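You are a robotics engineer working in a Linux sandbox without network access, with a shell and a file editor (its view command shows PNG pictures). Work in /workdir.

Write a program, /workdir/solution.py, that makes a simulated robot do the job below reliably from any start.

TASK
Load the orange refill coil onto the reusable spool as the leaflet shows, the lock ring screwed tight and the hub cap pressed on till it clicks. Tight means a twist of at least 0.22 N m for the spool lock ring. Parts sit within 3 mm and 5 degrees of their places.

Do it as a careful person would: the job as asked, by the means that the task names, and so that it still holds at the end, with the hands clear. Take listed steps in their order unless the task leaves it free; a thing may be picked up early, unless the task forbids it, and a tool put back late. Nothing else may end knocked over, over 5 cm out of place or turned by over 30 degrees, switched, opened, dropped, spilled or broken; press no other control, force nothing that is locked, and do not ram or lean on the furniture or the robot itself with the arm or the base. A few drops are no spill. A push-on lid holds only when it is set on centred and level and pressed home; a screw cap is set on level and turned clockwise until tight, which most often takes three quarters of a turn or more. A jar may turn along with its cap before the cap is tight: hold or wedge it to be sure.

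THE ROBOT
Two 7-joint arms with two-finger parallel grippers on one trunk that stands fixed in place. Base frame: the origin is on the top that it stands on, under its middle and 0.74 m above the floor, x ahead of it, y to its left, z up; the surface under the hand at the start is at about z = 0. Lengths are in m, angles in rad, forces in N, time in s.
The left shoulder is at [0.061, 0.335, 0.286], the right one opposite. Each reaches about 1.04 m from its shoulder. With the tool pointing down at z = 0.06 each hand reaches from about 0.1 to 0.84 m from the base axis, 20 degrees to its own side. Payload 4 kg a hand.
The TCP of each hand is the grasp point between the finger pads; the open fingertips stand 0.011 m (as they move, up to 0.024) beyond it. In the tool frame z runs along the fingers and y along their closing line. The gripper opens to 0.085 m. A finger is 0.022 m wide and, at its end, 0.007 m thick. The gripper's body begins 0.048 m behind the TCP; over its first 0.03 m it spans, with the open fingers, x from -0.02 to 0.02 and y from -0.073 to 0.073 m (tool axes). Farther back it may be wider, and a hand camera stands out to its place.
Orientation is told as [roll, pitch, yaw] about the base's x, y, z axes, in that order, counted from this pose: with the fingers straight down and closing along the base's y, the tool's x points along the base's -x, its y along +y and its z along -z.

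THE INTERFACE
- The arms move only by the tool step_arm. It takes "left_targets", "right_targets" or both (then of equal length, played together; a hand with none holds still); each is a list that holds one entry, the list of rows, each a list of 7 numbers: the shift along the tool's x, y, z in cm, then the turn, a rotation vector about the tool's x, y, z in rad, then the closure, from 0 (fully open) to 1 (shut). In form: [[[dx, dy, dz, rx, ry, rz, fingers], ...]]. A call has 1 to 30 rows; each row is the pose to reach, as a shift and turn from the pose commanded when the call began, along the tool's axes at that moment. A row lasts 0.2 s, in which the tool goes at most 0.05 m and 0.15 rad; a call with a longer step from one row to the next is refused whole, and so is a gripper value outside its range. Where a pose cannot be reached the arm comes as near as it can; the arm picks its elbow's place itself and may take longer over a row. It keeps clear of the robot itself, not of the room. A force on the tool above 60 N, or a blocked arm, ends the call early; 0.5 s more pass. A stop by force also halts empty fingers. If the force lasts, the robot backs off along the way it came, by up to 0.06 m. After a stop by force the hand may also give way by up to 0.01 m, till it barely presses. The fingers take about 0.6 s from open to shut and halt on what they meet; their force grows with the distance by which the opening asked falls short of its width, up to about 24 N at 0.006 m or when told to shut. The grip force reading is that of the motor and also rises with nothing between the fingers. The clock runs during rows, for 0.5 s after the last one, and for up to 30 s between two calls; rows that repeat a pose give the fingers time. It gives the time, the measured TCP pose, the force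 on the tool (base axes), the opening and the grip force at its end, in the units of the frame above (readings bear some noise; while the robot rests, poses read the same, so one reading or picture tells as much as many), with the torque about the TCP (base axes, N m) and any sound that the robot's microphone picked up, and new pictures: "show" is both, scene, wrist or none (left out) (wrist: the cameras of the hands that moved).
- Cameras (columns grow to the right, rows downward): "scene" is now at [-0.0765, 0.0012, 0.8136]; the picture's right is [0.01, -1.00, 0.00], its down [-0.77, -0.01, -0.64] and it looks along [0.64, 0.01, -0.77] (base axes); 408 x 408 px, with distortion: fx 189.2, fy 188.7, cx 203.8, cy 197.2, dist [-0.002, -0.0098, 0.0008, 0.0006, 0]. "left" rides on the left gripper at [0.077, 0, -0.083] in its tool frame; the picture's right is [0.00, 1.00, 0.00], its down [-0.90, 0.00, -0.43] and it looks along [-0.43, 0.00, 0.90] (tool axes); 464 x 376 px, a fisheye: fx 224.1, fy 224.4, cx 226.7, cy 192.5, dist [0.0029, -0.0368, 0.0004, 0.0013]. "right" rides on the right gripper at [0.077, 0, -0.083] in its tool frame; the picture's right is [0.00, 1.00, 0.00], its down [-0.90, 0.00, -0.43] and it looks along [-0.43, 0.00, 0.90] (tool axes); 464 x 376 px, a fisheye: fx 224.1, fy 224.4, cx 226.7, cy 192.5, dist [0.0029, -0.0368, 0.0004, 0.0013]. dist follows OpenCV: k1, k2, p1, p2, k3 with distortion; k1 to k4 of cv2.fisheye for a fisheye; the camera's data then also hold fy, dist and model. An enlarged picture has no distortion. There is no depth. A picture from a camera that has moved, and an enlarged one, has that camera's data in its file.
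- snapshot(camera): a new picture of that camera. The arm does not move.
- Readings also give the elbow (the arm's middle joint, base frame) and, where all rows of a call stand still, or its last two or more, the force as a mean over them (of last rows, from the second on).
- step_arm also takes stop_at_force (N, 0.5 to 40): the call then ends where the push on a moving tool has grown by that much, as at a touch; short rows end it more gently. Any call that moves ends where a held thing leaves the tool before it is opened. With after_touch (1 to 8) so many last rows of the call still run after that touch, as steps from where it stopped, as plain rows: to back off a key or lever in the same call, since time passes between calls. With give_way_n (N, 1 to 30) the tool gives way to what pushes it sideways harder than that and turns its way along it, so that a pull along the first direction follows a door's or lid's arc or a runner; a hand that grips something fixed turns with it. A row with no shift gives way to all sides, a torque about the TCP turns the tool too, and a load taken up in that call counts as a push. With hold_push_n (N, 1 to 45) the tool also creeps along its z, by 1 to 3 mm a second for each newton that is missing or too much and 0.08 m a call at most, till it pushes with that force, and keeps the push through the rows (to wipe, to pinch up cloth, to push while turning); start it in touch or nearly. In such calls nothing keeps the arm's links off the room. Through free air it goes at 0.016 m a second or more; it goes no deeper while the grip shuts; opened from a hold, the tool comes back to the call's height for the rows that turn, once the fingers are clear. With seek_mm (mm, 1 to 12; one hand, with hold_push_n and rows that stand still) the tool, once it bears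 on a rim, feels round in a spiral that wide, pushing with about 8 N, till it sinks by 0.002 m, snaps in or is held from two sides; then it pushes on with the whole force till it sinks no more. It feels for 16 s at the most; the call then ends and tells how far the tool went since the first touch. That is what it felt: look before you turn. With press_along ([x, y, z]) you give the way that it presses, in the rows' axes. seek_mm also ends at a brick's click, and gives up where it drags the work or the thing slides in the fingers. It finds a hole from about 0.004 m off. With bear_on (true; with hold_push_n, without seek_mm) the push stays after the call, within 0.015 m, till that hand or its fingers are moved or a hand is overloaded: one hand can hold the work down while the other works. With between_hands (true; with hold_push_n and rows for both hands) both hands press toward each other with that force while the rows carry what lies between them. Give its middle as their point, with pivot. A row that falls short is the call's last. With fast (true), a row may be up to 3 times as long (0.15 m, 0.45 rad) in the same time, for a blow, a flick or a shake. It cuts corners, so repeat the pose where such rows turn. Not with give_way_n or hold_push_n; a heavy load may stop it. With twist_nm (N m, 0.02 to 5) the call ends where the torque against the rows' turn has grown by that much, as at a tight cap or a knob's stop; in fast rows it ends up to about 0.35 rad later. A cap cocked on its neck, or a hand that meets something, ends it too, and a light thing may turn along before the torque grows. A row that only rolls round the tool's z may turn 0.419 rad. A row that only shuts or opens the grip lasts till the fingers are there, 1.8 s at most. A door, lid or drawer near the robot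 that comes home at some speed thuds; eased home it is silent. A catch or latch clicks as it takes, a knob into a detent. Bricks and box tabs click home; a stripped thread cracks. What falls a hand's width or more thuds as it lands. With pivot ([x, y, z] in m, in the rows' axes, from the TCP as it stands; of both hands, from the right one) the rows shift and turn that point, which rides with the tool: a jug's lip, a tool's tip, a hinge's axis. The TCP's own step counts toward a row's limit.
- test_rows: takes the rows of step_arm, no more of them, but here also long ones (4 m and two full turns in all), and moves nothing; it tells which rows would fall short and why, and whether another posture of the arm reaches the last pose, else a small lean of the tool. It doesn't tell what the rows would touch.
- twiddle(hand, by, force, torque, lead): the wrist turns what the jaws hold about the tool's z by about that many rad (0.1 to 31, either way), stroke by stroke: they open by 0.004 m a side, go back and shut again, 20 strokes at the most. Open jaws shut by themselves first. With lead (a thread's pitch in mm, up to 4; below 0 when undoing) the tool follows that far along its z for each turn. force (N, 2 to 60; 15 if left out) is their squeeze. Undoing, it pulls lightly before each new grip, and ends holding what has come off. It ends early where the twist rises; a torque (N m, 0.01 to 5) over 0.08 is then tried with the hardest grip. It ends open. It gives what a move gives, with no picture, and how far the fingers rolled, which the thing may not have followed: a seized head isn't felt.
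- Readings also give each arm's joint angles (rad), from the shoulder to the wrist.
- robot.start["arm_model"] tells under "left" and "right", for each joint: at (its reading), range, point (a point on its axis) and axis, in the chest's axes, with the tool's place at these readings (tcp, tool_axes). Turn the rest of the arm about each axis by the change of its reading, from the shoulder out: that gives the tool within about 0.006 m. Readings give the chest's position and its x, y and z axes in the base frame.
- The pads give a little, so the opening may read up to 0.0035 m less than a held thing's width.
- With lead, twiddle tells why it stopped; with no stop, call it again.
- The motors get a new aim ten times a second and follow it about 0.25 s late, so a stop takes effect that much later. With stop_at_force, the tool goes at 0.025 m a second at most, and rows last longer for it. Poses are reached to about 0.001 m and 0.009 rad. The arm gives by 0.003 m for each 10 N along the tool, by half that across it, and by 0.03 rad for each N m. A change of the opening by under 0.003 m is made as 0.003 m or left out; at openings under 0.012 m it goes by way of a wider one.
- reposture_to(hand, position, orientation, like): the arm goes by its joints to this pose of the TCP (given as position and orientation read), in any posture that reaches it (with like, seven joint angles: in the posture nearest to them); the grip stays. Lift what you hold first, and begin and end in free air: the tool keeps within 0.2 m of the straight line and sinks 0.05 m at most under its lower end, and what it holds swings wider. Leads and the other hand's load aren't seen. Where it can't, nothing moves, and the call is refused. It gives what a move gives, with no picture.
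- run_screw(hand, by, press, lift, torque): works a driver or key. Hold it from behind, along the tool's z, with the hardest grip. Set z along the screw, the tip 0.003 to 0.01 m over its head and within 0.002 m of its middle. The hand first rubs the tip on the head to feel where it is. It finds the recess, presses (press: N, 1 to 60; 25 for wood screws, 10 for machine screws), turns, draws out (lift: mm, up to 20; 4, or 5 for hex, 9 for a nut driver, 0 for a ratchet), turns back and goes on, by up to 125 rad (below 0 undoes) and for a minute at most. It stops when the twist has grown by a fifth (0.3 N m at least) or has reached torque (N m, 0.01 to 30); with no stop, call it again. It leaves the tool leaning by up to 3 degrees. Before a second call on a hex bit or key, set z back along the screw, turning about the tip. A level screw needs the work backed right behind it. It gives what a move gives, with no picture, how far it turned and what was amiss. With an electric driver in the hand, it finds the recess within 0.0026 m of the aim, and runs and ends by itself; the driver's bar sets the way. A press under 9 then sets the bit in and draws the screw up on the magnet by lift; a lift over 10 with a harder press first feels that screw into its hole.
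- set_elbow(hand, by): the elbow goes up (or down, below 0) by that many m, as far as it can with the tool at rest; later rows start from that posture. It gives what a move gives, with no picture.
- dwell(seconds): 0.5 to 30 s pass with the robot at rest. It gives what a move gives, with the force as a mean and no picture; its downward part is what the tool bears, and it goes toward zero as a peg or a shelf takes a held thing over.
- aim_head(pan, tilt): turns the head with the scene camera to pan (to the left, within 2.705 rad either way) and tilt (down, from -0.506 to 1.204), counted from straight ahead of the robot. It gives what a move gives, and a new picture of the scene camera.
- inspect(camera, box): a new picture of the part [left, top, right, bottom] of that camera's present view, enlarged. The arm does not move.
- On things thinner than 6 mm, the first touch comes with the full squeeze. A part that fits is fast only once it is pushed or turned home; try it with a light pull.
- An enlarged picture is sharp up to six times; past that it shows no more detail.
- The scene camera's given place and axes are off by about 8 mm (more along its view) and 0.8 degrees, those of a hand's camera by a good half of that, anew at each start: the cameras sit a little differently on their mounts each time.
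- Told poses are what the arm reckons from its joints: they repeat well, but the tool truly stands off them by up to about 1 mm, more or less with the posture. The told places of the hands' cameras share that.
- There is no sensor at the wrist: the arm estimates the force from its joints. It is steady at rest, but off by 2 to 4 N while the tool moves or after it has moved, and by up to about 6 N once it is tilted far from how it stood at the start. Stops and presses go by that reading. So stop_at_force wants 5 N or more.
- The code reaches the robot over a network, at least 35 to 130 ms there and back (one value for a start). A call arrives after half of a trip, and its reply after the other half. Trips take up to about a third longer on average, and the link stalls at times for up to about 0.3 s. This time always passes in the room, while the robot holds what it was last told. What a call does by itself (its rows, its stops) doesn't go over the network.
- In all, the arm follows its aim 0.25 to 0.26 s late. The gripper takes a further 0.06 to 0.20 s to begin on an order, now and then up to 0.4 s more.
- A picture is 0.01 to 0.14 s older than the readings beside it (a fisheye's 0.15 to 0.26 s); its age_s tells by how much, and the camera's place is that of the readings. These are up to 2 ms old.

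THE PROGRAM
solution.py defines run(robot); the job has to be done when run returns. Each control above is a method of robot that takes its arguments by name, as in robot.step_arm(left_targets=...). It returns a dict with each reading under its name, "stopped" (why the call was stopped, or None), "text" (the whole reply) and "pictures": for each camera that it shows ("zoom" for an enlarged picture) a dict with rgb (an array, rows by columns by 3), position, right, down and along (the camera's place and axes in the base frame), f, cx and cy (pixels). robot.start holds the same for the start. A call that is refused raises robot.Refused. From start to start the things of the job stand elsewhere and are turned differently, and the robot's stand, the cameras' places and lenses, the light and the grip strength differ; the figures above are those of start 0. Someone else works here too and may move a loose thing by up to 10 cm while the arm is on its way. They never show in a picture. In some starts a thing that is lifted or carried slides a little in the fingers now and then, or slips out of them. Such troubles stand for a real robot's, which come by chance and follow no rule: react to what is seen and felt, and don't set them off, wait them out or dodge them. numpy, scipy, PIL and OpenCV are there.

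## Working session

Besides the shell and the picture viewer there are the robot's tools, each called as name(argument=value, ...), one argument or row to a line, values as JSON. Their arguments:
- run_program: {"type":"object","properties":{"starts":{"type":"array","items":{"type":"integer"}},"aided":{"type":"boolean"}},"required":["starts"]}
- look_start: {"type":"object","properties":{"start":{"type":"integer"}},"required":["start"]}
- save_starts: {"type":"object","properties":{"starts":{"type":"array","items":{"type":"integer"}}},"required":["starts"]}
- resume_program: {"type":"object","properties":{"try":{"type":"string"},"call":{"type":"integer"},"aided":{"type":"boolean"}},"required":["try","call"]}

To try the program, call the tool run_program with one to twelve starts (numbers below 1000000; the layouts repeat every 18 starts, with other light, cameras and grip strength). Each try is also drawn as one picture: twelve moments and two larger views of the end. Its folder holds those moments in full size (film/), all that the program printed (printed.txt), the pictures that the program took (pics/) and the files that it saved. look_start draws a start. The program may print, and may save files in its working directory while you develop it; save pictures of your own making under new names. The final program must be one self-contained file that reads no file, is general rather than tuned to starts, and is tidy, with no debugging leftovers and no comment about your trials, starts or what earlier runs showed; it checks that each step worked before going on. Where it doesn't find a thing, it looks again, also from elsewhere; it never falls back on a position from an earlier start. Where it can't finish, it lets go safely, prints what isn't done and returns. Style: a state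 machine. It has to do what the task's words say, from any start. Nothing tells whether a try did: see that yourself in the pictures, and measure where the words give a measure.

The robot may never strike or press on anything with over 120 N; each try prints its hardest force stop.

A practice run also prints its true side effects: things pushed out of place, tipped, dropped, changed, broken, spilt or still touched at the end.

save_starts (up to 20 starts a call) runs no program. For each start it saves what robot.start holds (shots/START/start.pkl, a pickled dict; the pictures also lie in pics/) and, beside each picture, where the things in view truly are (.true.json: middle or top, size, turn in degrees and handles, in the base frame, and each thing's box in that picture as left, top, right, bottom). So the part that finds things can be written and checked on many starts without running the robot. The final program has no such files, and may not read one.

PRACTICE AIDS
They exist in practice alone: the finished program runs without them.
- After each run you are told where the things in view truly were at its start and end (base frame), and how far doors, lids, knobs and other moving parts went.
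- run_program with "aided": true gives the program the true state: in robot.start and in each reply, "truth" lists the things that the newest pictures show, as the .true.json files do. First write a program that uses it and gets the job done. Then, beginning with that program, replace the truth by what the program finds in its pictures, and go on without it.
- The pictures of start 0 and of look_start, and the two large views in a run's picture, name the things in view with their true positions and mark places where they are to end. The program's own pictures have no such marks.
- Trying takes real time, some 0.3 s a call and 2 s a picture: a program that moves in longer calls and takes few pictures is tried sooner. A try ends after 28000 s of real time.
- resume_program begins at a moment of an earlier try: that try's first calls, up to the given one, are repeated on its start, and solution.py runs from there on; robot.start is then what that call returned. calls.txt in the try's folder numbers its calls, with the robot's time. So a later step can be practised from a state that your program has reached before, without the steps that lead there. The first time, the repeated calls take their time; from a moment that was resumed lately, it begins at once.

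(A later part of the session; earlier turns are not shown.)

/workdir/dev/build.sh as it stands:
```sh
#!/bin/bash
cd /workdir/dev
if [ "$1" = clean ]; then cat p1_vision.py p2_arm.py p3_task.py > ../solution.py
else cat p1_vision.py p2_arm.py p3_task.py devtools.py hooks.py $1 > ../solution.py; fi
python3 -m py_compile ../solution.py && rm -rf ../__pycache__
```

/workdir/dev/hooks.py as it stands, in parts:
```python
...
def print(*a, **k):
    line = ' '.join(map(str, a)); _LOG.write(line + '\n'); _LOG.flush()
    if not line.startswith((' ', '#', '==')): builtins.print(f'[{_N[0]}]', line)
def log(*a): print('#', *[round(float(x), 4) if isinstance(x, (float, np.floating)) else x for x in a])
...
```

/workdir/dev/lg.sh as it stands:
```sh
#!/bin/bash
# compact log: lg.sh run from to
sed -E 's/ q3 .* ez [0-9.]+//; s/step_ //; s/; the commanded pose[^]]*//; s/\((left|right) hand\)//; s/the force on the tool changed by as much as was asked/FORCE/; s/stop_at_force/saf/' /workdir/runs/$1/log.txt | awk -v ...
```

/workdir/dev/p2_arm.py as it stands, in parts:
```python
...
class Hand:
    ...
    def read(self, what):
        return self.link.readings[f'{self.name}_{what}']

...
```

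run_program(
  starts=[200,201,202,203,204,205,206,207,208,209,210,211],
)

```text
start 200: the program ran to its end; ended at 385 s after 217 calls; force stops 0; side effects: none; picture: runs/019_start200/film.png
truly, at the start (base frame, m): filament refill coil middle [0.656, -0.282, 0.029], turned 121.0 degrees; spool top flange middle [0.577, 0.155, 0.024], turned -98.0 degrees; desiccant capsule middle [0.59, -0.456, 0.035], turned 45.0 degrees; spool lock ring middle [0.618, 0.315, 0.015], turned 142.0 degrees; spool hub cap middle [0.459, -0.456, 0.018], turned 63.0 degrees; reusable spool body middle [0.51, -0.07, 0.048], turned 90.0 degrees; spool refill board middle [0.51, -0.07, 0.009], turned 90.0 degrees; spool refill leaflet middle [0.245, -0.07, 0.133], turned 90.0 degrees
truly, at the end (base frame, m): filament refill coil middle [0.51, -0.071, 0.034], turned 92.0 degrees; spool top flange middle [0.51, -0.072, 0.063], turned -90.0 degrees; spool lock ring middle [0.51, -0.071, 0.076], turned 135.0 degrees; spool hub cap middle [0.51, -0.071, 0.092], turned 62.0 degrees
[41] refill coil: it is no longer where it was seen
[211] heard : snap
[217] the spool is loaded
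[217] SUMMARY [] time 385.0

start 201: the program ran to its end; ended at 347 s after 192 calls; force stops 0; side effects: none; picture: runs/019_start201/film.png
truly, at the start (base frame, m): filament refill coil middle [0.58, -0.233, 0.03], turned 100.0 degrees; spool top flange middle [0.644, 0.183, 0.017], turned -76.0 degrees; desiccant capsule middle [0.423, -0.444, 0.035], turned 2.0 degrees; spool lock ring middle [0.63, 0.056, 0.015], turned 49.0 degrees; spool hub cap middle [0.486, -0.421, 0.018], turned -55.0 degrees; reusable spool body middle [0.51, -0.07, 0.048], turned 90.0 degrees; spool refill board middle [0.51, -0.07, 0.009], turned 90.0 degrees; spool refill leaflet middle [0.208, -0.005, 0.133], turned 90.0 degrees
truly, at the end (base frame, m): filament refill coil middle [0.511, -0.068, 0.034], turned 92.0 degrees; spool top flange middle [0.51, -0.068, 0.063], turned -92.0 degrees; spool lock ring middle [0.51, -0.068, 0.076], turned 42.0 degrees; spool hub cap middle [0.51, -0.068, 0.092], turned -55.0 degrees
[186] heard : snap
[192] the spool is loaded
[192] SUMMARY [] time 346.8

start 202: the program ran to its end; ended at 343 s after 199 calls; force stops 0; side effects: none; picture: runs/019_start202/film.png
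truly, at the start (base frame, m): filament refill coil middle [0.644, -0.227, 0.03], turned -56.0 degrees; spool top flange middle [0.66, 0.225, 0.015], turned 20.0 degrees; desiccant capsule middle [0.57, -0.335, 0.035], turned 90.0 degrees; spool lock ring middle [0.612, 0.358, 0.015], turned -77.0 degrees; spool hub cap middle [0.501, -0.283, 0.018], turned 164.0 degrees; spool refill leaflet middle [0.209, 0.022, 0.133], turned 91.0 degrees; reusable spool body middle [0.51, -0.02, 0.048], turned 90.0 degrees; spool refill board middle [0.51, -0.02, 0.009], turned 90.0 degrees
truly, at the end (base frame, m): filament refill coil middle [0.51, -0.019, 0.034], turned -31.0 degrees; spool top flange middle [0.51, -0.019, 0.063], turned 89.0 degrees; spool lock ring middle [0.51, -0.019, 0.076], turned -87.0 degrees; spool hub cap middle [0.51, -0.019, 0.092], turned 162.0 degrees
[193] heard : snap
[199] the spool is loaded
[199] SUMMARY [] time 343.1

start 203: the program ran to its end; ended at 362 s after 210 calls; force stops 0; side effects: none; picture: runs/019_start203/film.png
truly, at the start (base frame, m): filament refill coil middle [0.639, -0.179, 0.03], turned -170.0 degrees; spool top flange middle [0.565, 0.386, 0.016], turned -52.0 degrees; desiccant capsule middle [0.56, -0.34, 0.035], turned 109.0 degrees; spool lock ring middle [0.633, 0.269, 0.015], turned -55.0 degrees; spool hub cap middle [0.429, -0.372, 0.015], turned -73.0 degrees; spool refill leaflet middle [0.245, 0.03, 0.133], turned 90.0 degrees; reusable spool body middle [0.51, 0.03, 0.048], turned 90.0 degrees; spool refill board middle [0.51, 0.03, 0.009], turned 90.0 degrees
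truly, at the end (base frame, m): filament refill coil middle [0.511, 0.031, 0.034], turned -150.0 degrees; spool top flange middle [0.51, 0.03, 0.063], turned -91.0 degrees; spool lock ring middle [0.51, 0.03, 0.076], turned -71.0 degrees; spool hub cap middle [0.51, 0.03, 0.092], turned -167.0 degrees
[166] hub cap: it is no longer where it was seen
[204] heard : snap
[210] the spool is loaded
[210] SUMMARY [] time 361.6

start 204: the program ran to its end; ended at 374 s after 211 calls; force stops 0; side effects: none; picture: runs/019_start204/film.png
truly, at the start (base frame, m): filament refill coil middle [0.549, -0.162, 0.03], turned 161.0 degrees; spool top flange middle [0.644, 0.182, 0.016], turned -88.0 degrees; desiccant capsule middle [0.534, -0.268, 0.035], turned 63.0 degrees; spool lock ring middle [0.487, 0.147, 0.015], turned -6.0 degrees; spool hub cap middle [0.477, -0.359, 0.018], turned 171.0 degrees; reusable spool body middle [0.51, 0.03, 0.048], turned 90.0 degrees; spool refill leaflet middle [0.245, 0.03, 0.133], turned 90.0 degrees; spool refill board middle [0.51, 0.03, 0.009], turned 90.0 degrees
truly, at the end (base frame, m): filament refill coil middle [0.51, 0.031, 0.034], turned -153.0 degrees; spool top flange middle [0.51, 0.031, 0.063], turned -91.0 degrees; spool lock ring middle [0.51, 0.032, 0.076], turned -8.0 degrees; spool hub cap middle [0.51, 0.032, 0.092], turned 167.0 degrees
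[41] refill coil: it is no longer where it was seen
[205] heard : snap
[211] the spool is loaded
[211] SUMMARY [] time 374.4

start 205: the program ran to its end; ended at 335 s after 194 calls; force stops 0; side effects: none; picture: runs/019_start205/film.png
truly, at the start (base frame, m): filament refill coil middle [0.641, -0.263, 0.03], turned 35.0 degrees; spool top flange middle [0.546, 0.304, 0.016], turned 50.0 degrees; desiccant capsule middle [0.52, -0.443, 0.035], turned -132.0 degrees; spool lock ring middle [0.639, 0.322, 0.012], turned 161.0 degrees; spool hub cap middle [0.414, -0.457, 0.018], turned 42.0 degrees; reusable spool body middle [0.51, -0.07, 0.048], turned 90.0 degrees; spool refill leaflet middle [0.203, -0.027, 0.133], turned 88.0 degrees; spool refill board middle [0.51, -0.07, 0.009], turned 90.0 degrees
truly, at the end (base frame, m): filament refill coil middle [0.51, -0.069, 0.034], turned 86.0 degrees; spool top flange middle [0.51, -0.069, 0.063], turned 89.0 degrees; spool lock ring middle [0.51, -0.069, 0.076], turned -162.0 degrees; spool hub cap middle [0.51, -0.069, 0.092], turned 40.0 degrees
[188] heard : snap
[194] the spool is loaded
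[194] SUMMARY [] time 335.2

start 206: the program ran to its end; ended at 378 s after 236 calls; force stops 0; side effects: none; picture: runs/019_start206/film.png
truly, at the start (base frame, m): filament refill coil middle [0.59, -0.274, 0.03], turned -45.0 degrees; spool top flange middle [0.557, 0.14, 0.024], turned -76.0 degrees; desiccant capsule middle [0.567, -0.444, 0.035], turned -135.0 degrees; spool lock ring middle [0.582, 0.291, 0.015], turned -28.0 degrees; spool hub cap middle [0.485, -0.414, 0.018], turned -53.0 degrees; reusable spool body middle [0.51, -0.07, 0.048], turned 90.0 degrees; spool refill leaflet middle [0.245, -0.07, 0.133], turned 90.0 degrees; spool refill board middle [0.51, -0.07, 0.009], turned 90.0 degrees
truly, at the end (base frame, m): filament refill coil middle [0.51, -0.069, 0.034], turned -32.0 degrees; spool top flange middle [0.51, -0.069, 0.063], turned -90.0 degrees; spool lock ring middle [0.51, -0.069, 0.076], turned -36.0 degrees; spool hub cap middle [0.51, -0.069, 0.092], turned -64.0 degrees
[44] refill coil: it slipped out of the fingers
[63] refill coil: the fingers met something on their way to it
[230] heard : snap
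[236] the spool is loaded
[236] SUMMARY [] time 378.3

start 207: the program ran to its end; ended at 339 s after 193 calls; force stops 0; side effects: none; picture: runs/019_start207/film.png
truly, at the start (base frame, m): filament refill coil middle [0.607, -0.176, 0.03], turned 68.0 degrees; spool top flange middle [0.574, 0.219, 0.022], turned 160.0 degrees; desiccant capsule middle [0.471, -0.378, 0.026], turned 69.0 degrees; spool lock ring middle [0.599, 0.355, 0.015], turned -163.0 degrees; spool hub cap middle [0.564, -0.342, 0.018], turned -150.0 degrees; spool refill leaflet middle [0.245, 0.03, 0.133], turned 90.0 degrees; reusable spool body middle [0.51, 0.03, 0.048], turned 90.0 degrees; spool refill board middle [0.51, 0.03, 0.009], turned 90.0 degrees
truly, at the end (base frame, m): filament refill coil middle [0.51, 0.032, 0.034], turned 91.0 degrees; spool top flange middle [0.51, 0.032, 0.063], turned 90.0 degrees; spool lock ring middle [0.51, 0.032, 0.076], turned -173.0 degrees; spool hub cap middle [0.51, 0.032, 0.092], turned -150.0 degrees
[187] heard : snap
[193] the spool is loaded
[193] SUMMARY [] time 338.5

start 208: the program ran to its end; ended at 341 s after 199 calls; force stops 0; side effects: none; picture: runs/019_start208/film.png
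truly, at the start (base frame, m): filament refill coil middle [0.59, -0.135, 0.03], turned 27.0 degrees; spool top flange middle [0.554, 0.404, 0.016], turned -51.0 degrees; desiccant capsule middle [0.507, -0.353, 0.035], turned 157.0 degrees; spool lock ring middle [0.638, 0.164, 0.015], turned 118.0 degrees; spool hub cap middle [0.492, -0.289, 0.018], turned 75.0 degrees; reusable spool body middle [0.51, 0.03, 0.048], turned 90.0 degrees; spool refill board middle [0.51, 0.03, 0.009], turned 90.0 degrees; spool refill leaflet middle [0.2, -0.014, 0.133], turned 87.0 degrees
truly, at the end (base frame, m): filament refill coil middle [0.51, 0.028, 0.034], turned -31.0 degrees; spool top flange middle [0.51, 0.028, 0.063], turned -91.0 degrees; spool lock ring middle [0.51, 0.028, 0.076], turned 106.0 degrees; spool hub cap middle [0.51, 0.028, 0.092], turned 77.0 degrees
[193] heard : snap
[199] the spool is loaded
[199] SUMMARY [] time 341.1

start 209: the program ran to its end; ended at 345 s after 194 calls; force stops 0; side effects: none; picture: runs/019_start209/film.png
truly, at the start (base frame, m): filament refill coil middle [0.587, -0.202, 0.03], turned -91.0 degrees; spool top flange middle [0.575, 0.344, 0.02], turned -24.0 degrees; desiccant capsule middle [0.553, -0.351, 0.035], turned 138.0 degrees; spool lock ring middle [0.634, 0.243, 0.015], turned 112.0 degrees; spool hub cap middle [0.471, -0.351, 0.018], turned 100.0 degrees; reusable spool body middle [0.51, 0.03, 0.048], turned 90.0 degrees; spool refill board middle [0.51, 0.03, 0.009], turned 90.0 degrees; spool refill leaflet middle [0.197, -0.006, 0.133], turned 87.0 degrees
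truly, at the end (base frame, m): filament refill coil middle [0.51, 0.028, 0.034], turned -150.0 degrees; spool top flange middle [0.51, 0.028, 0.063], turned -91.0 degrees; spool lock ring middle [0.51, 0.028, 0.076], turned 99.0 degrees; spool hub cap middle [0.51, 0.028, 0.092], turned 104.0 degrees
[188] heard : snap
[194] the spool is loaded
[194] SUMMARY [] time 345.1

start 210: the program ran to its end; ended at 344 s after 196 calls; force stops 0; side effects: none; picture: runs/019_start210/film.png
truly, at the start (base frame, m): filament refill coil middle [0.535, -0.197, 0.03], turned -13.0 degrees; spool top flange middle [0.576, 0.24, 0.018], turned 117.0 degrees; desiccant capsule middle [0.523, -0.374, 0.035], turned -150.0 degrees; spool lock ring middle [0.519, 0.316, 0.015], turned 90.0 degrees; spool hub cap middle [0.429, -0.35, 0.018], turned -8.0 degrees; reusable spool body middle [0.46, -0.02, 0.048], turned 90.0 degrees; spool refill board middle [0.46, -0.02, 0.009], turned 90.0 degrees; spool refill leaflet middle [0.195, -0.02, 0.133], turned 90.0 degrees
truly, at the end (base frame, m): filament refill coil middle [0.46, -0.02, 0.034], turned -31.0 degrees; spool top flange middle [0.46, -0.02, 0.063], turned 89.0 degrees; desiccant capsule middle [0.46, -0.02, 0.068], turned -154.0 degrees; spool lock ring middle [0.46, -0.02, 0.076], turned 74.0 degrees; spool hub cap middle [0.46, -0.02, 0.092], turned -11.0 degrees
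[190] heard : snap
[196] the spool is loaded
[196] SUMMARY [] time 344.1

start 211: the program ran to its end; ended at 365 s after 216 calls; force stops 0; side effects: none; picture: runs/019_start211/film.png
truly, at the start (base frame, m): filament refill coil middle [0.577, -0.143, 0.03], turned 38.0 degrees; spool top flange middle [0.593, 0.244, 0.022], turned -107.0 degrees; desiccant capsule middle [0.57, -0.354, 0.015], turned 0.0 degrees; spool lock ring middle [0.652, 0.439, 0.014], turned -73.0 degrees; spool hub cap middle [0.469, -0.307, 0.018], turned 11.0 degrees; reusable spool body middle [0.51, 0.08, 0.048], turned 90.0 degrees; spool refill board middle [0.51, 0.08, 0.009], turned 90.0 degrees; spool refill leaflet middle [0.208, 0.018, 0.133], turned 91.0 degrees
truly, at the end (base frame, m): filament refill coil middle [0.51, 0.08, 0.034], turned 89.0 degrees; spool top flange middle [0.51, 0.079, 0.063], turned -92.0 degrees; spool lock ring middle [0.51, 0.079, 0.076], turned -87.0 degrees; spool hub cap middle [0.51, 0.079, 0.092], turned 10.0 degrees
[210] heard : snap
[216] the spool is loaded
[216] SUMMARY [] time 364.9
```

View /workdir/runs/019_start206/film.png

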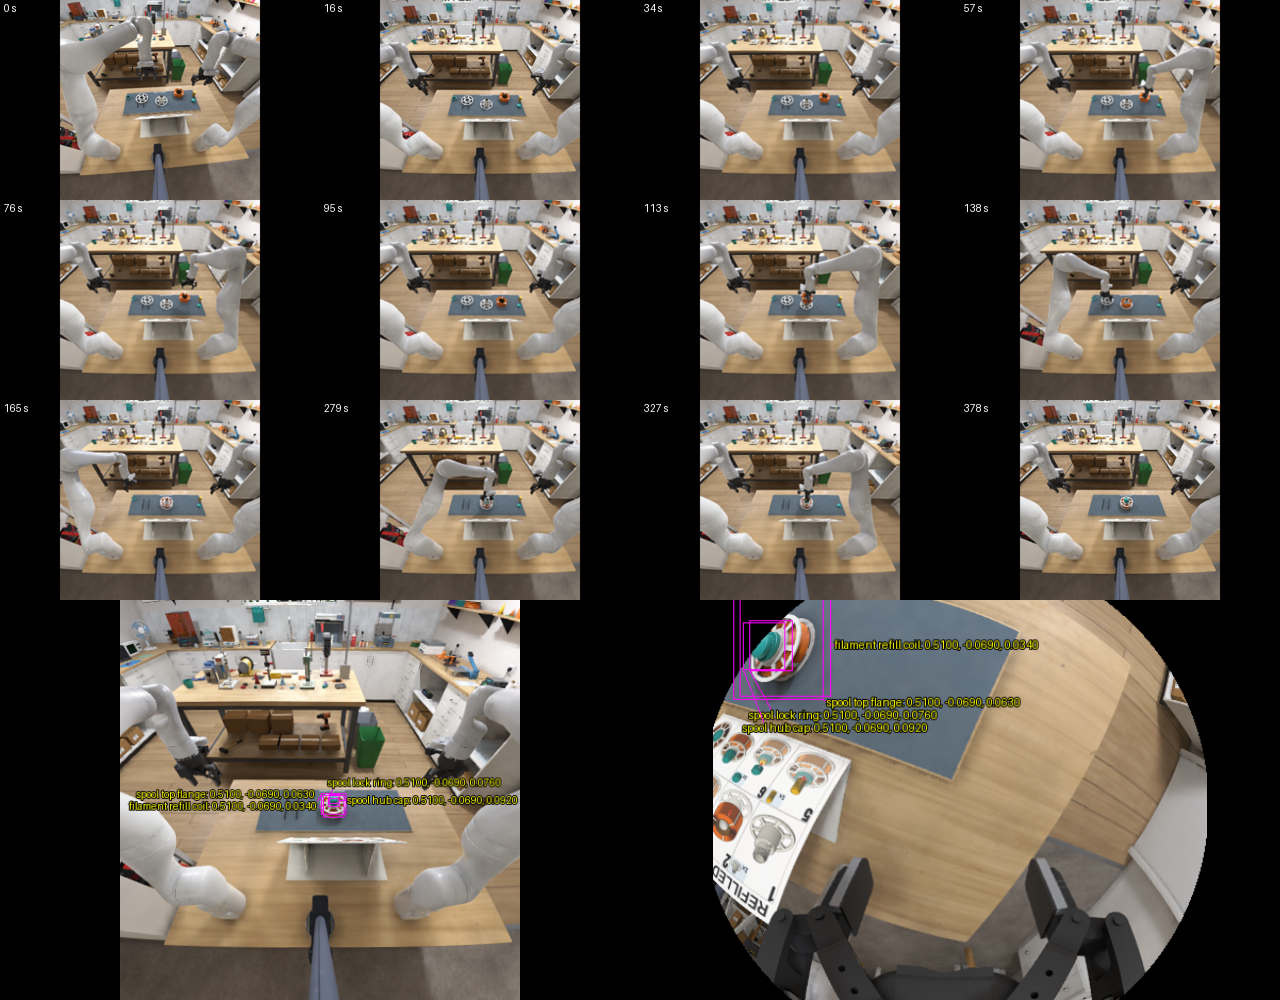

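```bash
cd /workdir/dev; ./lg.sh 019_start206 30 95; ls ../runs/019_start206; cat ../runs/019_start206/printed.txt
```

```text
  30 r t=49.3 [0.42, -0.4401, 0.3002] [0.0, 0.005, 2.988] F [0.4, 4.4, 1.3] T [-0.56, 0.17, -0.05] w 0.0852  
== measure_part (refill coil) after call 32
  33 r t=52.4 [0.5984, -0.2766, 0.1696] [0.004, 0.003, 2.986] F [0.8, 3.2, 1.2] T [-0.59, 0.03, -0.05] w 0.0852  
  36 r t=55.3 [0.5873, -0.271, 0.1703] [0.007, -0.003, -1.895] F [-0.5, 1.0, 1.3] T [-0.04, -0.03, -0.12] w 0.0852  
# best 0.2s refill coil [0.5906 -0.2742 0.0086] tilt 0.21 (-0.20 -0.08) yaw 105.08 mid [ 0.5905 -0.2743  0.0296] q 0.96 [0] 
== pick (refill coil) after call 38
# take it right cost 0.00 of best 0.00 twist, lean (0.6150719688018613, array([ 0.0014, -0.0034,  0.    ]))
  40 r t=57.5 [0.5495, -0.2614, 0.1028] [0.004, 0.0, -1.88] F [-0.2, 1.4, 2.6] T [-0.05, 0.08, -0.07] w 0.0388  
  42 r t=59.9 [0.55, -0.2611, 0.0635] [0.004, 0.0, -1.88] F [1.9, 1.1, 3.9] T [-0.17, 0.32, 0.01] w 0.0388 {'saf': 10} 
  43 r t=61.1 [0.5495, -0.2608, 0.0635] [0.002, 0.0, -1.878] F [0.2, 2.1, 4.5] T [-0.14, 0.45, 0.06] w 0.0272  
# take refill coil [0.5903 -0.2741 0.0087] tilt 0.53 (0.16 -0.50) yaw 105.07 mid [ 0.5904 -0.2743  0.0297] q 0.91 [1] 
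  44 r t=62.4 [0.5503, -0.2607, 0.084] [0.004, 0.0, -1.88] F [0.9, 0.9, -0.2] T [-0.07, 0.28, -0.18] w 0.0  ['stopped in row 3 : the held thing left the tool]
refill coil: it slipped out of the fingers
== recover (refill coil) after call 44
  45 r t=63.8 [0.5502, -0.2607, 0.0838] [0.004, 0.0, -1.88] F [0.9, 1.2, 0.0] T [-0.11, 0.27, -0.18] w 0.008  
  46 r t=65.6 [0.5505, -0.2609, 0.1704] [0.004, 0.002, -1.88] F [2.0, 2.8, 0.5] T [-0.36, 0.33, -0.07] w 0.008  
== check (refill coil) after call 46
  47 r t=67.7 [0.5104, -0.0699, 0.2002] [0.003, 0.002, -1.883] F [0.7, 0.4, 1.5] T [0.07, 0.09, 0.05] w 0.0852  
  49 r t=70.4 [0.5108, -0.0702, 0.2005] [-0.003, 0.004, 3.007] F [2.1, 3.3, 3.2] T [-0.38, 0.34, -0.07] w 0.0852  
# look_at_spool spool body [0.5108 -0.0702 0.0086] tilt 0.00 (-0.00 0.00) yaw 1.26 mid [ 0.5108 -0.0702  0.0476] q 0.98 [2] 
# best 0.1s refill coil [0.5116 -0.0680 0.0249] tilt 2.19 (-0.04 -2.18) yaw -0.48 mid [ 0.5116 -0.0688  0.0459] q 0.25 [3] 
== find_part (refill coil) after call 50
  51 r t=73.4 [0.4195, -0.4409, 0.2997] [0.0, 0.0, 3.002] F [1.0, 4.4, 1.8] T [-0.58, 0.27, -0.02] w 0.0852  
== measure_part (refill coil) after call 53
  54 r t=76.5 [0.5943, -0.2759, 0.1704] [0.0, 0.0, 3.002] F [-0.6, 1.9, 1.7] T [-0.2, -0.11, -0.14] w 0.0852  
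  57 r t=79.4 [0.5828, -0.2696, 0.1703] [0.003, 0.003, -1.878] F [2.8, 0.6, 1.7] T [0.0, 0.41, -0.09] w 0.0852  
# best 0.2s refill coil [0.5863 -0.2731 0.0085] tilt 0.22 (-0.20 -0.10) yaw 105.74 mid [ 0.5862 -0.2731  0.0295] q 0.96 [4] 
== pick (refill coil) after call 59
# take it right cost 0.00 of best 0.00 twist, lean (0.6947576327295995, array([ 0.0017, -0.0035,  0.    ]))
  61 r t=81.6 [0.5445, -0.2634, 0.1032] [0.002, 0.003, -1.81] F [-0.7, 1.7, 1.6] T [-0.11, -0.13, -0.01] w 0.0396  
  63 r t=84.0 [0.5453, -0.2629, 0.0734] [0.002, 0.004, -1.801] F [-1.9, 1.7, 3.6] T [-0.18, -0.26, 0.0] w 0.0396 {'saf': 10} ["stopped in row 6 : FORCE]
# take refill coil [0.5853 -0.2726 0.0088] tilt 0.54 (0.24 -0.49) yaw 105.75 mid [ 0.5854 -0.2728  0.0298] q 0.93 [5] 
refill coil: the fingers met something on their way to it
== recover (refill coil) after call 63
  64 r t=85.2 [0.5454, -0.2629, 0.0733] [0.002, 0.004, -1.801] F [-1.7, 1.5, 3.2] T [-0.13, -0.29, 0.0] w 0.0476  
  65 r t=87.1 [0.5449, -0.2628, 0.1703] [0.002, 0.004, -1.801] F [1.1, 2.0, -0.2] T [-0.07, 0.23, -0.27] w 0.0476  
== check (refill coil) after call 65
  66 r t=89.0 [0.5111, -0.0702, 0.1999] [0.004, 0.0, -1.801] F [0.0, 1.0, 1.7] T [-0.06, -0.04, -0.02] w 0.0852  
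  68 r t=91.8 [0.5107, -0.0704, 0.2001] [-0.004, 0.0, 3.077] F [1.3, 1.5, 3.4] T [-0.09, 0.24, -0.11] w 0.0852  
# look_at_spool spool body [0.5107 -0.0701 0.0100] tilt 0.00 (0.00 0.00) yaw 0.65 mid [ 0.5107 -0.0701  0.049 ] q 1.00 [6] 
# best 0.1s refill coil [0.5110 -0.0682 0.0265] tilt 1.71 (0.05 -1.71) yaw 0.01 mid [ 0.5111 -0.0688  0.0475] q 0.24 [7] 
== find_part (refill coil) after call 69
  70 r t=94.8 [0.4194, -0.4406, 0.2998] [0.002, 0.005, 3.08] F [0.7, 2.2, 1.8] T [-0.28, 0.16, -0.11] w 0.0852  
== measure_part (refill coil) after call 72
  73 r t=97.9 [0.5336, -0.2334, 0.1697] [0.002, 0.003, 3.082] F [-0.5, 0.8, 1.6] T [-0.17, -0.06, -0.03] w 0.0852  
  76 r t=100.8 [0.5231, -0.2289, 0.1698] [0.005, -0.002, -1.803] F [0.6, 1.2, 2.6] T [-0.07, 0.15, -0.09] w 0.0852  
# best 0.2s refill coil [0.5268 -0.2321 0.0088] tilt 0.11 (-0.07 -0.09) yaw 105.06 mid [ 0.5268 -0.2321  0.0298] q 0.97 [8] 
== pick (refill coil) after call 78
# take it right cost 0.00 of best 0.00 twist, lean (0.7498145140550774, array([ 0.0015, -0.0013,  0.    ]))
  80 r t=102.9 [0.4848, -0.2246, 0.1033] [0.004, -0.002, -1.749] F [1.1, 2.4, 3.5] T [-0.33, 0.22, 0.03] w 0.0392  
  82 r t=105.4 [0.485, -0.2249, 0.063] [0.002, 0.007, -1.751] F [1.1, 1.5, 1.4] T [-0.09, 0.22, 0.13] w 0.0392 {'saf': 10} 
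  83 r t=106.9 [0.4846, -0.225, 0.063] [0.001, 0.007, -1.752] F [0.8, 1.5, 1.5] T [-0.09, 0.16, 0.09] w 0.0272  
# take refill coil [0.5266 -0.2318 0.0088] tilt 0.50 (0.19 -0.46) yaw 105.13 mid [ 0.5267 -0.232   0.0298] q 0.94 [9] 
  84 r t=108.1 [0.485, -0.2249, 0.0836] [-0.002, 0.007, -1.75] F [1.4, 2.3, -1.5] T [-0.25, 0.34, -0.22] w 0.0272  
== carry (refill coil) after call 84
  85 r t=111.3 [0.4675, -0.0745, 0.1508] [0.007, 0.002, -1.496] F [0.1, -0.5, -1.4] T [0.12, 0.13, -0.02] w 0.0272  
# measure_grip refill coil [0.5106 -0.0707 0.0964] tilt 0.24 (-0.23 0.04) yaw 119.98 mid [ 0.5105 -0.0707  0.1174] q 0.94 [10] 
  87 r t=112.4 [0.4674, -0.0743, 0.1468] [0.007, 0.002, -1.496] F [0.4, -0.4, 0.9] T [0.13, 0.16, 0.0] w 0.0272  
  88 r t=113.3 [0.4674, -0.0743, 0.1482] [0.004, 0.002, -1.496] F [0.5, -1.4, -0.5] T [0.25, 0.19, -0.04] w 0.0272  
== fit_coil (refill coil) after call 88
  89 r t=116.5 [0.4673, -0.0741, 0.1034] [0.004, 0.002, -1.496] F [0.7, 1.0, 0.3] T [-0.09, 0.3, -0.1] w 0.0272 {'saf': 12} 
  90 r t=117.7 [0.4678, -0.0739, 0.1043] [0.005, 0.002, -1.496] F [1.4, 0.7, 4.6] T [-0.04, 0.16, -0.11] w 0.0308  
  91 r t=119.2 [0.4665, -0.0742, 0.1703] [0.004, 0.002, -1.496] F [1.2, 2.8, 2.1] T [-0.39, 0.09, -0.12] w 0.0308  
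== check (refill coil) after call 91
  92 r t=120.4 [0.511, -0.0708, 0.2006] [-0.002, 0.003, -1.496] F [-1.4, 3.2, 0.7] T [-0.51, -0.2, -0.22] w 0.0852  
  94 r t=123.2 [0.5107, -0.07, 0.2001] [0.0, 0.0, -2.903] F [0.5, 0.8, 2.3] T [-0.13, 0.04, -0.1] w 0.0852  
# look_at_spool spool body [0.5110 -0.0701 0.0089] tilt 0.00 (0.00 0.00) yaw -0.08 mid [ 0.511  -0.0701  0.0479] q 1.00 [11] 
# best 0.2s refill coil [0.5110 -0.0699 0.0125] tilt 0.43 (-0.41 -0.13) yaw 119.59 mid [ 0.5108 -0.0699  0.0335] q 0.92 [12] 
== find_part (top flange) after call 95
calls.txt
film
film.png
fits.png
log.txt
pics
printed.txt
solution.py
states.pkl
views.pkl
[44] refill coil: it slipped out of the fingers
[63] refill coil: the fingers met something on their way to it
[230] heard : snap
[236] the spool is loaded
[236] SUMMARY [] time 378.3
```

```bash
cd /workdir/dev; for s in 200 204 209; do echo "--- $s"; awk '/^== fit_ring/{p=1} /^== check \(lock/{p=0} p' ../runs/019_start$s/log.txt | sed -E 's/ q3 .* ez [0-9.]+//; s/step_ //' | cut -c1-330; done; cat x_drop.py; cat resume.py
```

```text
--- 200
== fit_ring (lock ring) after call 127
  128 l t=180.6 [0.5103, -0.0698, 0.1057] [0.0, -0.002, -3.063] F [-0.4, 0.8, 0.7] T [-0.14, -0.13, 0.22] w 0.0557 {'stop_at_force': 12} 
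  129 l t=181.8 [0.5105, -0.0698, 0.1035] [0.0, -0.002, -3.063] F [-1.5, 2.7, 6.3] T [-0.21, 0.09, 0.16] w 0.0557 {'stop_at_force': 12} 
  130 l t=185.6 [0.5106, -0.0696, 0.103] [0.0, 0.005, 1.655] F [-1.3, 2.1, 5.7] T [-0.05, -0.01, 0.11] w 0.0557  
  131 l t=186.6 [0.5106, -0.0696, 0.103] [0.0, 0.005, 1.653] F [-0.2, 0.9, 1.6] T [-0.11, -0.06, 0.12] w 0.0557  
  132 l t=187.8 [0.5106, -0.0695, 0.103] [0.0, 0.005, 1.653] F [-0.4, 0.8, 1.4] T [-0.09, -0.07, 0.08] w 0.0675  
== tighten (lock ring) after call 132
  133 l t=189.1 [0.5106, -0.0698, 0.0989] [0.0, 0.005, 1.653] F [-0.4, 1.1, 1.3] T [-0.07, -0.06, 0.16] w 0.0675  
  134 twidd l t=251.9 [0.5099, -0.0691, 0.0942] [-0.005, 0.0, -0.792] F [-0.1, 0.7, 1.1] T [-0.07, 0.03, 0.14] w 0.0694 {'by': np.float64(23.261942247469456), 'force': 20, 'torque': 0.35, 'lead': 2.5} ['fingers rolled: 15.01', 'strokes: 6']
  135 twidd l t=277.7 [0.5097, -0.0698, 0.0934] [0.0, 0.005, 0.904] F [0.1, 1.6, -0.1] T [-0.26, 0.06, 0.08] w 0.0691 {'by': np.float64(8.251942247469456), 'force': 20, 'torque': 0.35, 'lead': 2.5} ['fingers rolled: 2.094', 'strokes: 3', 'stopped: the twist at the wrist rose to the torque asked for']
  136 l t=282.1 [0.51, -0.0696, 0.094] [0.007, 0.005, 2.176] F [-0.5, 1.2, 0.2] T [-0.18, -0.05, 0.0] w 0.0691  
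  137 l t=284.1 [0.5102, -0.07, 0.0938] [0.005, 0.003, 2.175] F [-0.8, 3.6, 1.8] T [-0.32, 0.2, -0.07] w 0.056  
  138 l t=285.1 [0.5101, -0.0705, 0.0936] [0.005, 0.009, 2.136] F [-0.1, -0.1, 0.7] T [-0.35, -0.09, 0.57] w 0.056  
  139 l t=286.2 [0.5094, -0.0696, 0.0935] [0.003, 0.003, 2.068] F [-0.5, 0.0, 0.6] T [-0.01, -0.11, 0.43] w 0.056  
  140 l t=287.2 [0.5095, -0.0696, 0.0935] [0.002, 0.004, 2.013] F [0.0, 0.1, 0.5] T [-0.04, -0.05, 0.44] w 0.0557  
  141 l t=288.2 [0.5096, -0.0696, 0.0935] [0.002, 0.002, 1.951] F [0.1, 0.9, -0.1] T [-0.17, 0.14, 0.61] w 0.0557  
  142 l t=289.3 [0.5098, -0.0701, 0.0935] [0.0, 0.002, 1.896] F [0.2, -0.2, -0.3] T [-0.07, 0.07, 0.59] w 0.056  
  143 l t=290.3 [0.5099, -0.0701, 0.0935] [0.0, 0.003, 1.834] F [0.4, 0.0, 0.5] T [-0.16, -0.01, 0.5] w 0.056  
  144 l t=291.3 [0.5099, -0.07, 0.0935] [0.0, 0.002, 1.77] F [-0.5, 0.5, 0.9] T [-0.13, -0.1, 0.32] w 0.056  
  145 l t=292.3 [0.5099, -0.0699, 0.0935] [-0.002, 0.002, 1.763] F [-1.0, 0.9, 0.8] T [-0.03, -0.45, -0.02] w 0.0557  
  146 l t=293.6 [0.5098, -0.07, 0.0933] [0.007, 0.0, 1.754] F [-0.9, 0.5, 0.2] T [-0.11, -0.26, 0.01] w 0.0678  
  147 l t=295.4 [0.5095, -0.0692, 0.1707] [0.005, 0.003, 1.754] F [0.3, 1.3, 0.3] T [-0.19, 0.06, -0.13] w 0.0678  
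--- 204
== fit_ring (lock ring) after call 120
  121 l t=167.9 [0.5108, 0.0309, 0.1002] [0.0, 0.0, 2.572] F [1.7, -0.8, -0.8] T [0.03, 0.33, 0.18] w 0.0557 {'stop_at_force': 12} 
  122 l t=169.1 [0.5108, 0.0309, 0.0983] [-0.002, 0.0, 2.572] F [-0.6, 0.4, 4.3] T [0.07, 0.31, 0.19] w 0.0557 {'stop_at_force': 12} 
  123 l t=172.8 [0.5098, 0.0305, 0.0978] [-0.001, 0.0, 1.009] F [-1.9, 1.1, 5.4] T [0.1, 0.32, 0.12] w 0.0557  
  124 l t=173.8 [0.5098, 0.0305, 0.0978] [-0.001, 0.0, 1.009] F [-0.1, -0.4, -0.1] T [0.08, 0.28, 0.11] w 0.0557  
  125 l t=175.1 [0.5098, 0.0305, 0.0977] [-0.001, 0.0, 1.0] F [-0.4, 0.0, -0.9] T [0.05, 0.22, 0.19] w 0.0676  
== tighten (lock ring) after call 125
  126 l t=176.1 [0.5098, 0.0315, 0.0999] [-0.001, 0.0, 1.0] F [0.0, -0.2, -0.8] T [0.01, 0.25, 0.0] w 0.0676  
  127 l t=177.2 [0.511, 0.0315, 0.0986] [-0.001, 0.0, 1.0] F [0.0, -0.4, -0.3] T [0.06, 0.28, 0.04] w 0.0676  
  128 twidd l t=238.8 [0.5102, 0.0312, 0.0937] [0.004, -0.01, -0.927] F [1.4, -1.1, -1.4] T [0.08, 0.38, 0.08] w 0.0697 {'by': np.float64(23.33109401420804), 'force': 20, 'torque': 0.35, 'lead': 2.5} ['fingers rolled: 14.486', 'strokes: 6']
  129 twidd l t=264.7 [0.5105, 0.0323, 0.0928] [-0.014, -0.01, 0.251] F [0.9, -0.8, 0.1] T [0.12, 0.25, 0.01] w 0.0697 {'by': np.float64(8.84509401420804), 'force': 20, 'torque': 0.35, 'lead': 2.5} ['fingers rolled: 2.513', 'strokes: 3', 'stopped: the twist at the wrist rose to the torque asked for']
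  130 l t=269.1 [0.5104, 0.0321, 0.0923] [-0.005, 0.012, 2.121] F [0.2, -0.4, -1.6] T [0.01, 0.07, 0.02] w 0.0697  
  131 l t=271.0 [0.5104, 0.0316, 0.0927] [-0.005, 0.012, 2.117] F [0.9, -0.8, -0.7] T [-0.13, 0.4, 0.03] w 0.0557  
  132 l t=272.1 [0.5103, 0.0321, 0.0926] [-0.005, 0.016, 2.084] F [-0.1, -2.4, -0.4] T [0.05, 0.19, 0.93] w 0.0557  
  133 l t=273.2 [0.5099, 0.0322, 0.0926] [-0.005, 0.016, 2.025] F [0.5, -2.2, -0.6] T [0.08, 0.5, 0.93] w 0.0559  
  134 l t=274.2 [0.5098, 0.0324, 0.0926] [-0.005, 0.016, 1.962] F [0.2, -0.8, -1.2] T [0.12, 0.09, 0.76] w 0.0559  
  135 l t=275.3 [0.5097, 0.0326, 0.0926] [-0.007, 0.016, 1.895] F [0.7, -0.1, -1.6] T [-0.08, 0.23, 0.64] w 0.0559  
  136 l t=276.3 [0.5098, 0.0323, 0.0926] [-0.009, 0.018, 1.832] F [1.0, -1.0, -0.9] T [0.12, 0.36, 0.66] w 0.0557  
  137 l t=277.4 [0.5098, 0.0325, 0.0926] [-0.011, 0.014, 1.782] F [0.0, -2.0, -1.1] T [0.2, 0.13, 0.88] w 0.0557  
  138 l t=278.5 [0.5098, 0.0326, 0.0927] [-0.009, 0.014, 1.721] F [1.2, -0.8, -1.1] T [0.12, 0.29, 0.8] w 0.0559  
  139 l t=279.3 [0.5097, 0.0327, 0.0926] [-0.01, 0.014, 1.714] F [1.8, 0.0, -0.9] T [-0.06, 0.75, 0.6] w 0.0559  
  140 l t=280.8 [0.51, 0.0317, 0.0926] [-0.009, 0.014, 1.697] F [1.5, 0.3, -0.3] T [0.05, 0.3, 0.07] w 0.0683  
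  141 l t=282.6 [0.5096, 0.0323, 0.1699] [-0.009, 0.014, 1.697] F [1.9, -0.9, -0.5] T [0.04, 0.27, -0.23] w 0.0683  
--- 209
== fit_ring (lock ring) after call 102
  103 l t=141.7 [0.5096, 0.0286, 0.102] [0.004, 0.0, -2.656] F [1.0, -0.8, -1.0] T [0.01, 0.11, 0.09] w 0.0554 {'stop_at_force': 12} 
  104 l t=142.9 [0.5093, 0.0285, 0.0994] [0.004, 0.0, -2.656] F [-0.5, 0.1, 3.1] T [0.04, 0.18, 0.09] w 0.0554 {'stop_at_force': 12} 
  105 l t=146.5 [0.5098, 0.0299, 0.0987] [0.003, 0.002, 2.059] F [-0.3, 0.3, 2.5] T [-0.07, 0.01, 0.06] w 0.0554  
  106 l t=147.4 [0.5098, 0.0299, 0.0987] [0.005, 0.002, 2.059] F [0.5, -0.6, -1.3] T [-0.08, -0.03, 0.03] w 0.0554  
  107 l t=148.8 [0.5098, 0.0299, 0.0986] [0.005, 0.002, 2.059] F [0.1, -0.7, -1.8] T [-0.07, -0.05, 0.03] w 0.0677  
== tighten (lock ring) after call 107
  108 l t=149.8 [0.5098, 0.0299, 0.0987] [0.005, 0.002, 2.059] F [0.1, -0.7, -1.7] T [-0.07, -0.05, 0.02] w 0.0677  
  109 l t=150.8 [0.5105, 0.0289, 0.0985] [0.0, -0.005, 2.06] F [-0.3, 0.2, -1.8] T [-0.13, -0.11, 0.01] w 0.0677  
  110 twidd l t=214.1 [0.5103, 0.0295, 0.0933] [-0.002, -0.002, -0.902] F [0.5, -0.8, -1.5] T [-0.07, 0.03, 0.07] w 0.0695 {'by': np.float64(22.393324043470045), 'force': 20, 'torque': 0.35, 'lead': 2.5} ['fingers rolled: 15.533', 'strokes: 6']
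  111 twidd l t=238.9 [0.5101, 0.0291, 0.0932] [0.007, 0.0, 1.358] F [0.5, -0.6, 0.0] T [0.01, 0.07, 0.07] w 0.0695 {'by': np.float64(6.860324043470046), 'force': 20, 'torque': 0.35, 'lead': 2.5} ['fingers rolled: 1.658', 'strokes: 3', 'stopped: the twist at the wrist rose to the torque asked for']
  112 l t=243.3 [0.5098, 0.0286, 0.0936] [0.005, -0.005, 2.302] F [0.3, -0.9, -1.4] T [0.0, 0.04, 0.09] w 0.0695  
  113 l t=244.6 [0.5102, 0.0294, 0.0938] [0.005, -0.003, 2.3] F [1.4, -1.1, -1.7] T [-0.03, 0.03, 0.17] w 0.0562  
  114 l t=245.6 [0.51, 0.0293, 0.0938] [0.005, -0.003, 2.27] F [-0.3, -2.3, -1.7] T [0.12, -0.04, 0.98] w 0.0562  
  115 l t=246.6 [0.5101, 0.0292, 0.0938] [0.005, -0.004, 2.21] F [0.1, -1.5, -1.0] T [0.01, 0.0, 0.85] w 0.0562  
  116 l t=247.6 [0.51, 0.0293, 0.0938] [0.004, -0.003, 2.15] F [-0.4, -0.8, -0.7] T [-0.08, -0.16, 0.82] w 0.0554  
  117 l t=248.6 [0.51, 0.0293, 0.0938] [0.004, -0.004, 2.089] F [-1.1, -1.1, -1.9] T [-0.02, -0.21, 0.85] w 0.0554  
  118 l t=249.5 [0.51, 0.0293, 0.0939] [0.004, -0.003, 2.033] F [-0.9, -0.8, -1.4] T [-0.15, -0.03, 0.94] w 0.0562  
  119 l t=250.5 [0.5099, 0.0293, 0.0939] [0.003, -0.004, 1.969] F [-0.1, -0.7, -1.2] T [-0.09, 0.08, 0.85] w 0.0562  
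  120 l t=251.5 [0.5099, 0.0295, 0.0938] [0.003, -0.003, 1.911] F [-0.1, -0.7, -0.5] T [-0.17, 0.21, 0.76] w 0.0554  
  121 l t=252.4 [0.5098, 0.0297, 0.0938] [0.002, -0.004, 1.901] F [-1.5, -0.5, -0.6] T [0.03, -0.4, 0.44] w 0.0554  
  122 l t=253.6 [0.5097, 0.0293, 0.094] [0.002, -0.003, 1.883] F [-0.3, -0.6, -1.1] T [-0.11, 0.03, 0.04] w 0.0677  
  123 l t=255.4 [0.5095, 0.0293, 0.1704] [0.009, -0.003, 1.883] F [0.3, -0.7, -1.4] T [-0.1, 0.05, 0.08] w 0.0677  

# ---- practice: let each part go once, late on its way to the spool
_RNG = np.random.default_rng()
_DROPPED = set()
_carry_to = Refill.carry_to
def _dropping(self, goal):
    if self.now != 'carry' or self.part in _DROPPED: return _carry_to(self, goal)
    _DROPPED.add(self.part)
    hand = self.hand
    def go(*goals, step=0.035, within=0):
        poses = hand.path(goals, step)
        d = [apart((p @ self.grip)[:3, 3], self.spool[:3, 3]) for p in poses]
        want = _RNG.uniform(0, 0.075 + self.part.radius)
        k = max(1, next(i for i, x in enumerate(d) if x <= want + 0.001) - 1)
        first = max(0, k - 12)
        if first: hand.play(poses[:first])
        rows = (poses + [poses[-1]] * 3)[first:k + 3]
        t = hand.targets(rows)
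        for r in t[hand.name + '_targets'][0][k - first:]: r[6] = 1 - (hand.width + 0.008) / FULL_OPENING
        self.link.call('step_arm', **t)
        hand.aim, hand.held_width, hand.opening = hand.pose, None, hand.width
        self.link.call('dwell', seconds=1.5)
        r = self.link.call('snapshot', camera='scene')
        t = [x for x in r['truth'] if self.part.name in x['name']]
        print('DROP', self.part.name, 'at %.3f' % want, 'lands', t and ('%.3f from spool' % apart(t[0]['centre'], self.spool[:3, 3]), t[0]['centre'], 'tilt', t[0]['tilt']))
        raise Setback('let go')
    hand.go = go
    try: _carry_to(self, goal)
    finally: del hand.go
Refill.carry_to = _dropping
# usage: resume.py run call [state] [extra.py]  -> builds solution.py that goes on from that state
import sys,pickle,subprocess
run,call=sys.argv[1],int(sys.argv[2])
d=pickle.load(open(f'/workdir/runs/{run}/states.pkl','rb'))[call]
if d.get('scene_lens'): d['scene_lens']['rgb']=d['scene_lens']['rgb'].shape
state=sys.argv[3] if len(sys.argv)>3 and sys.argv[3]!='-' else d['now']
extra=open(sys.argv[4]).read() if len(sys.argv)>4 else ''
open('/workdir/dev/x_resume.py','w').write(f'''
def make_job(robot):
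    job = restore(robot, {pickle.dumps(d)!r}, {call})
    if job.scene_lens: job.scene_lens['rgb'] = np.zeros(job.scene_lens['rgb'], np.uint8)
    real = job.begin
    def first():
        job.begin = real
        return getattr(job, {state!r})
    job.begin = first
    return job
'''+extra)
subprocess.run(['/workdir/dev/build.sh','x_resume.py'])
print('resume',run,call,state)
```

```bash
cd /workdir/dev; grep -n '.\{121,\}' p1_vision.py p2_arm.py p3_task.py | cut -c1-60; sed -n 355,382p p1_vision.py; grep -il "crack" ../runs/*/log.txt | head; python3 -m pyflakes --version; python3 -m pycodestyle --version; python3 - <<'E'
import re,glob
m=[]
for f in sorted(glob.glob('/workdir/runs/01[39]*/log.txt')):
    t=open(f).read()
    seg=t.split('== tighten')[1:] 
    for s in seg:
        s=s.split('\n== ')[0]
        tz=[float(x) for x in re.findall(r'T \[[^,]*, [^,]*, ([^\]]*)\]',s)]
        m.append((f.split('/')[3],max(tz), round(sum(tz[-8:-3])/5-tz[-2],2)))
print(m)
E
```

```text
p1_vision.py:282:        return behind(apply(to_stack, point
p1_vision.py:287:        within = [(np.hypot(x, y) < radius 
p1_vision.py:309:        return ramp((green - blue) / level,
p1_vision.py:460:        face = frame(places[row + half, col
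p1_vision.py:517:    at, along, out = (view.project(apply(po
p1_vision.py:613:    return part.colour == 'white' or all(np
p2_arm.py:97:        """Poses on the straight ways through g
p2_arm.py:112:        return {f'{self.name}_targets': [[[*ma
p2_arm.py:188:                       orientation=[0.0, 0.0, 
p3_task.py:148:            if self.into_leaflet(pose[:3, 3])
p3_task.py:316:                    yield on_slot + 2 * (1 - 
p3_task.py:437:        spots = sorted((spot for spot in spot
p3_task.py:523:            reply = self.link.call('twiddle',
            eye = self.hand.mount[:3, 3]
            local, tips = apply(inverse(self.base), points), finger_reach(self.width)
            rays = local - eye
            seen &= ~((np.abs(np.abs(local[..., 1]) - self.width / 2) < 0.003)       # in the shade of a pad
                      & (np.abs(local[..., 0]) < 0.015) & (local[..., 2] < tips + 0.003))
            for x in (0.02, 0.012, 0.004, -0.004, -0.012):
                share = (x - eye[0]) / (rays[..., 0] + 1e-9)
                aside, z = np.abs(eye[1] + share * rays[..., 1]), eye[2] + share * rays[..., 2]
                inner = np.interp(z, (-0.047, -0.046, tips - 0.036), (0, 0.008, self.width / 2 - 0.0005))
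                finger = (z < (tips + 0.002 if x < 0.02 else tips - 0.036)) & (aside >= inner) \
                    & (aside < self.width / 2 + 0.011 + 0.5 * (tips - z))
                seen &= ~((share > 0) & (share < 1) & finger)
        return seen


def lens_image(lens, points):
    """Pixels of points that are given in the camera's axes."""
    flat, depth = points[..., :2], points[..., 2:]
    if lens.get('model') == 'fisheye':
        k = lens['dist']
        off = np.arctan2(np.linalg.norm(flat, axis=-1, keepdims=True), depth)
        flat = unit(flat) * off * (1 + k[0] * off ** 2 + k[1] * off ** 4 + k[2] * off ** 6 + k[3] * off ** 8)
    else:
        flat = flat / np.maximum(depth, 1e-3)
        if lens.get('model') == 'radial':
            k = lens['dist']
            square = np.minimum(np.sum(flat ** 2, -1, keepdims=True), 3)
            flat = flat * (1 + k[0] * square + k[1] * square ** 2)
[('013_start10', 0.91, 0.69), ('013_start11', 1.33, 0.75), ('013_start12', 0.79, 0.62), ('013_start14', 0.96, 0.59), ('013_start15', 0.76, 0.35), ('013_start2', 0.86, 0.53), ('013_start3', 0.85, 0.66), ('013_start4', 0.74, 0.37), ('013_start5', 0.73, 0.6), ('013_start7', 0.85, 0.52), ('013_start9', 1.36, 0.56), ('019_start200', 0.61, 0.48), ('019_start201', 0.99, 0.78), ('019_start202', 0.74, 0.54), ('019_start203', 0.71, 0.64), ('019_start204', 0.93, 0.68), ('019_start205', 1.15, 0.79), ('019_start206', 0.77, 0.6), ('019_start207', 0.56, 0.34), ('019_start208', 1.28, 0.73), ('019_start209', 0.98, 0.8), ('019_start210', 1.08, 0.97), ('019_start211', 1.06, 0.9)]
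python3.13: No module named pyflakes
python3.13: No module named pycodestyle
```

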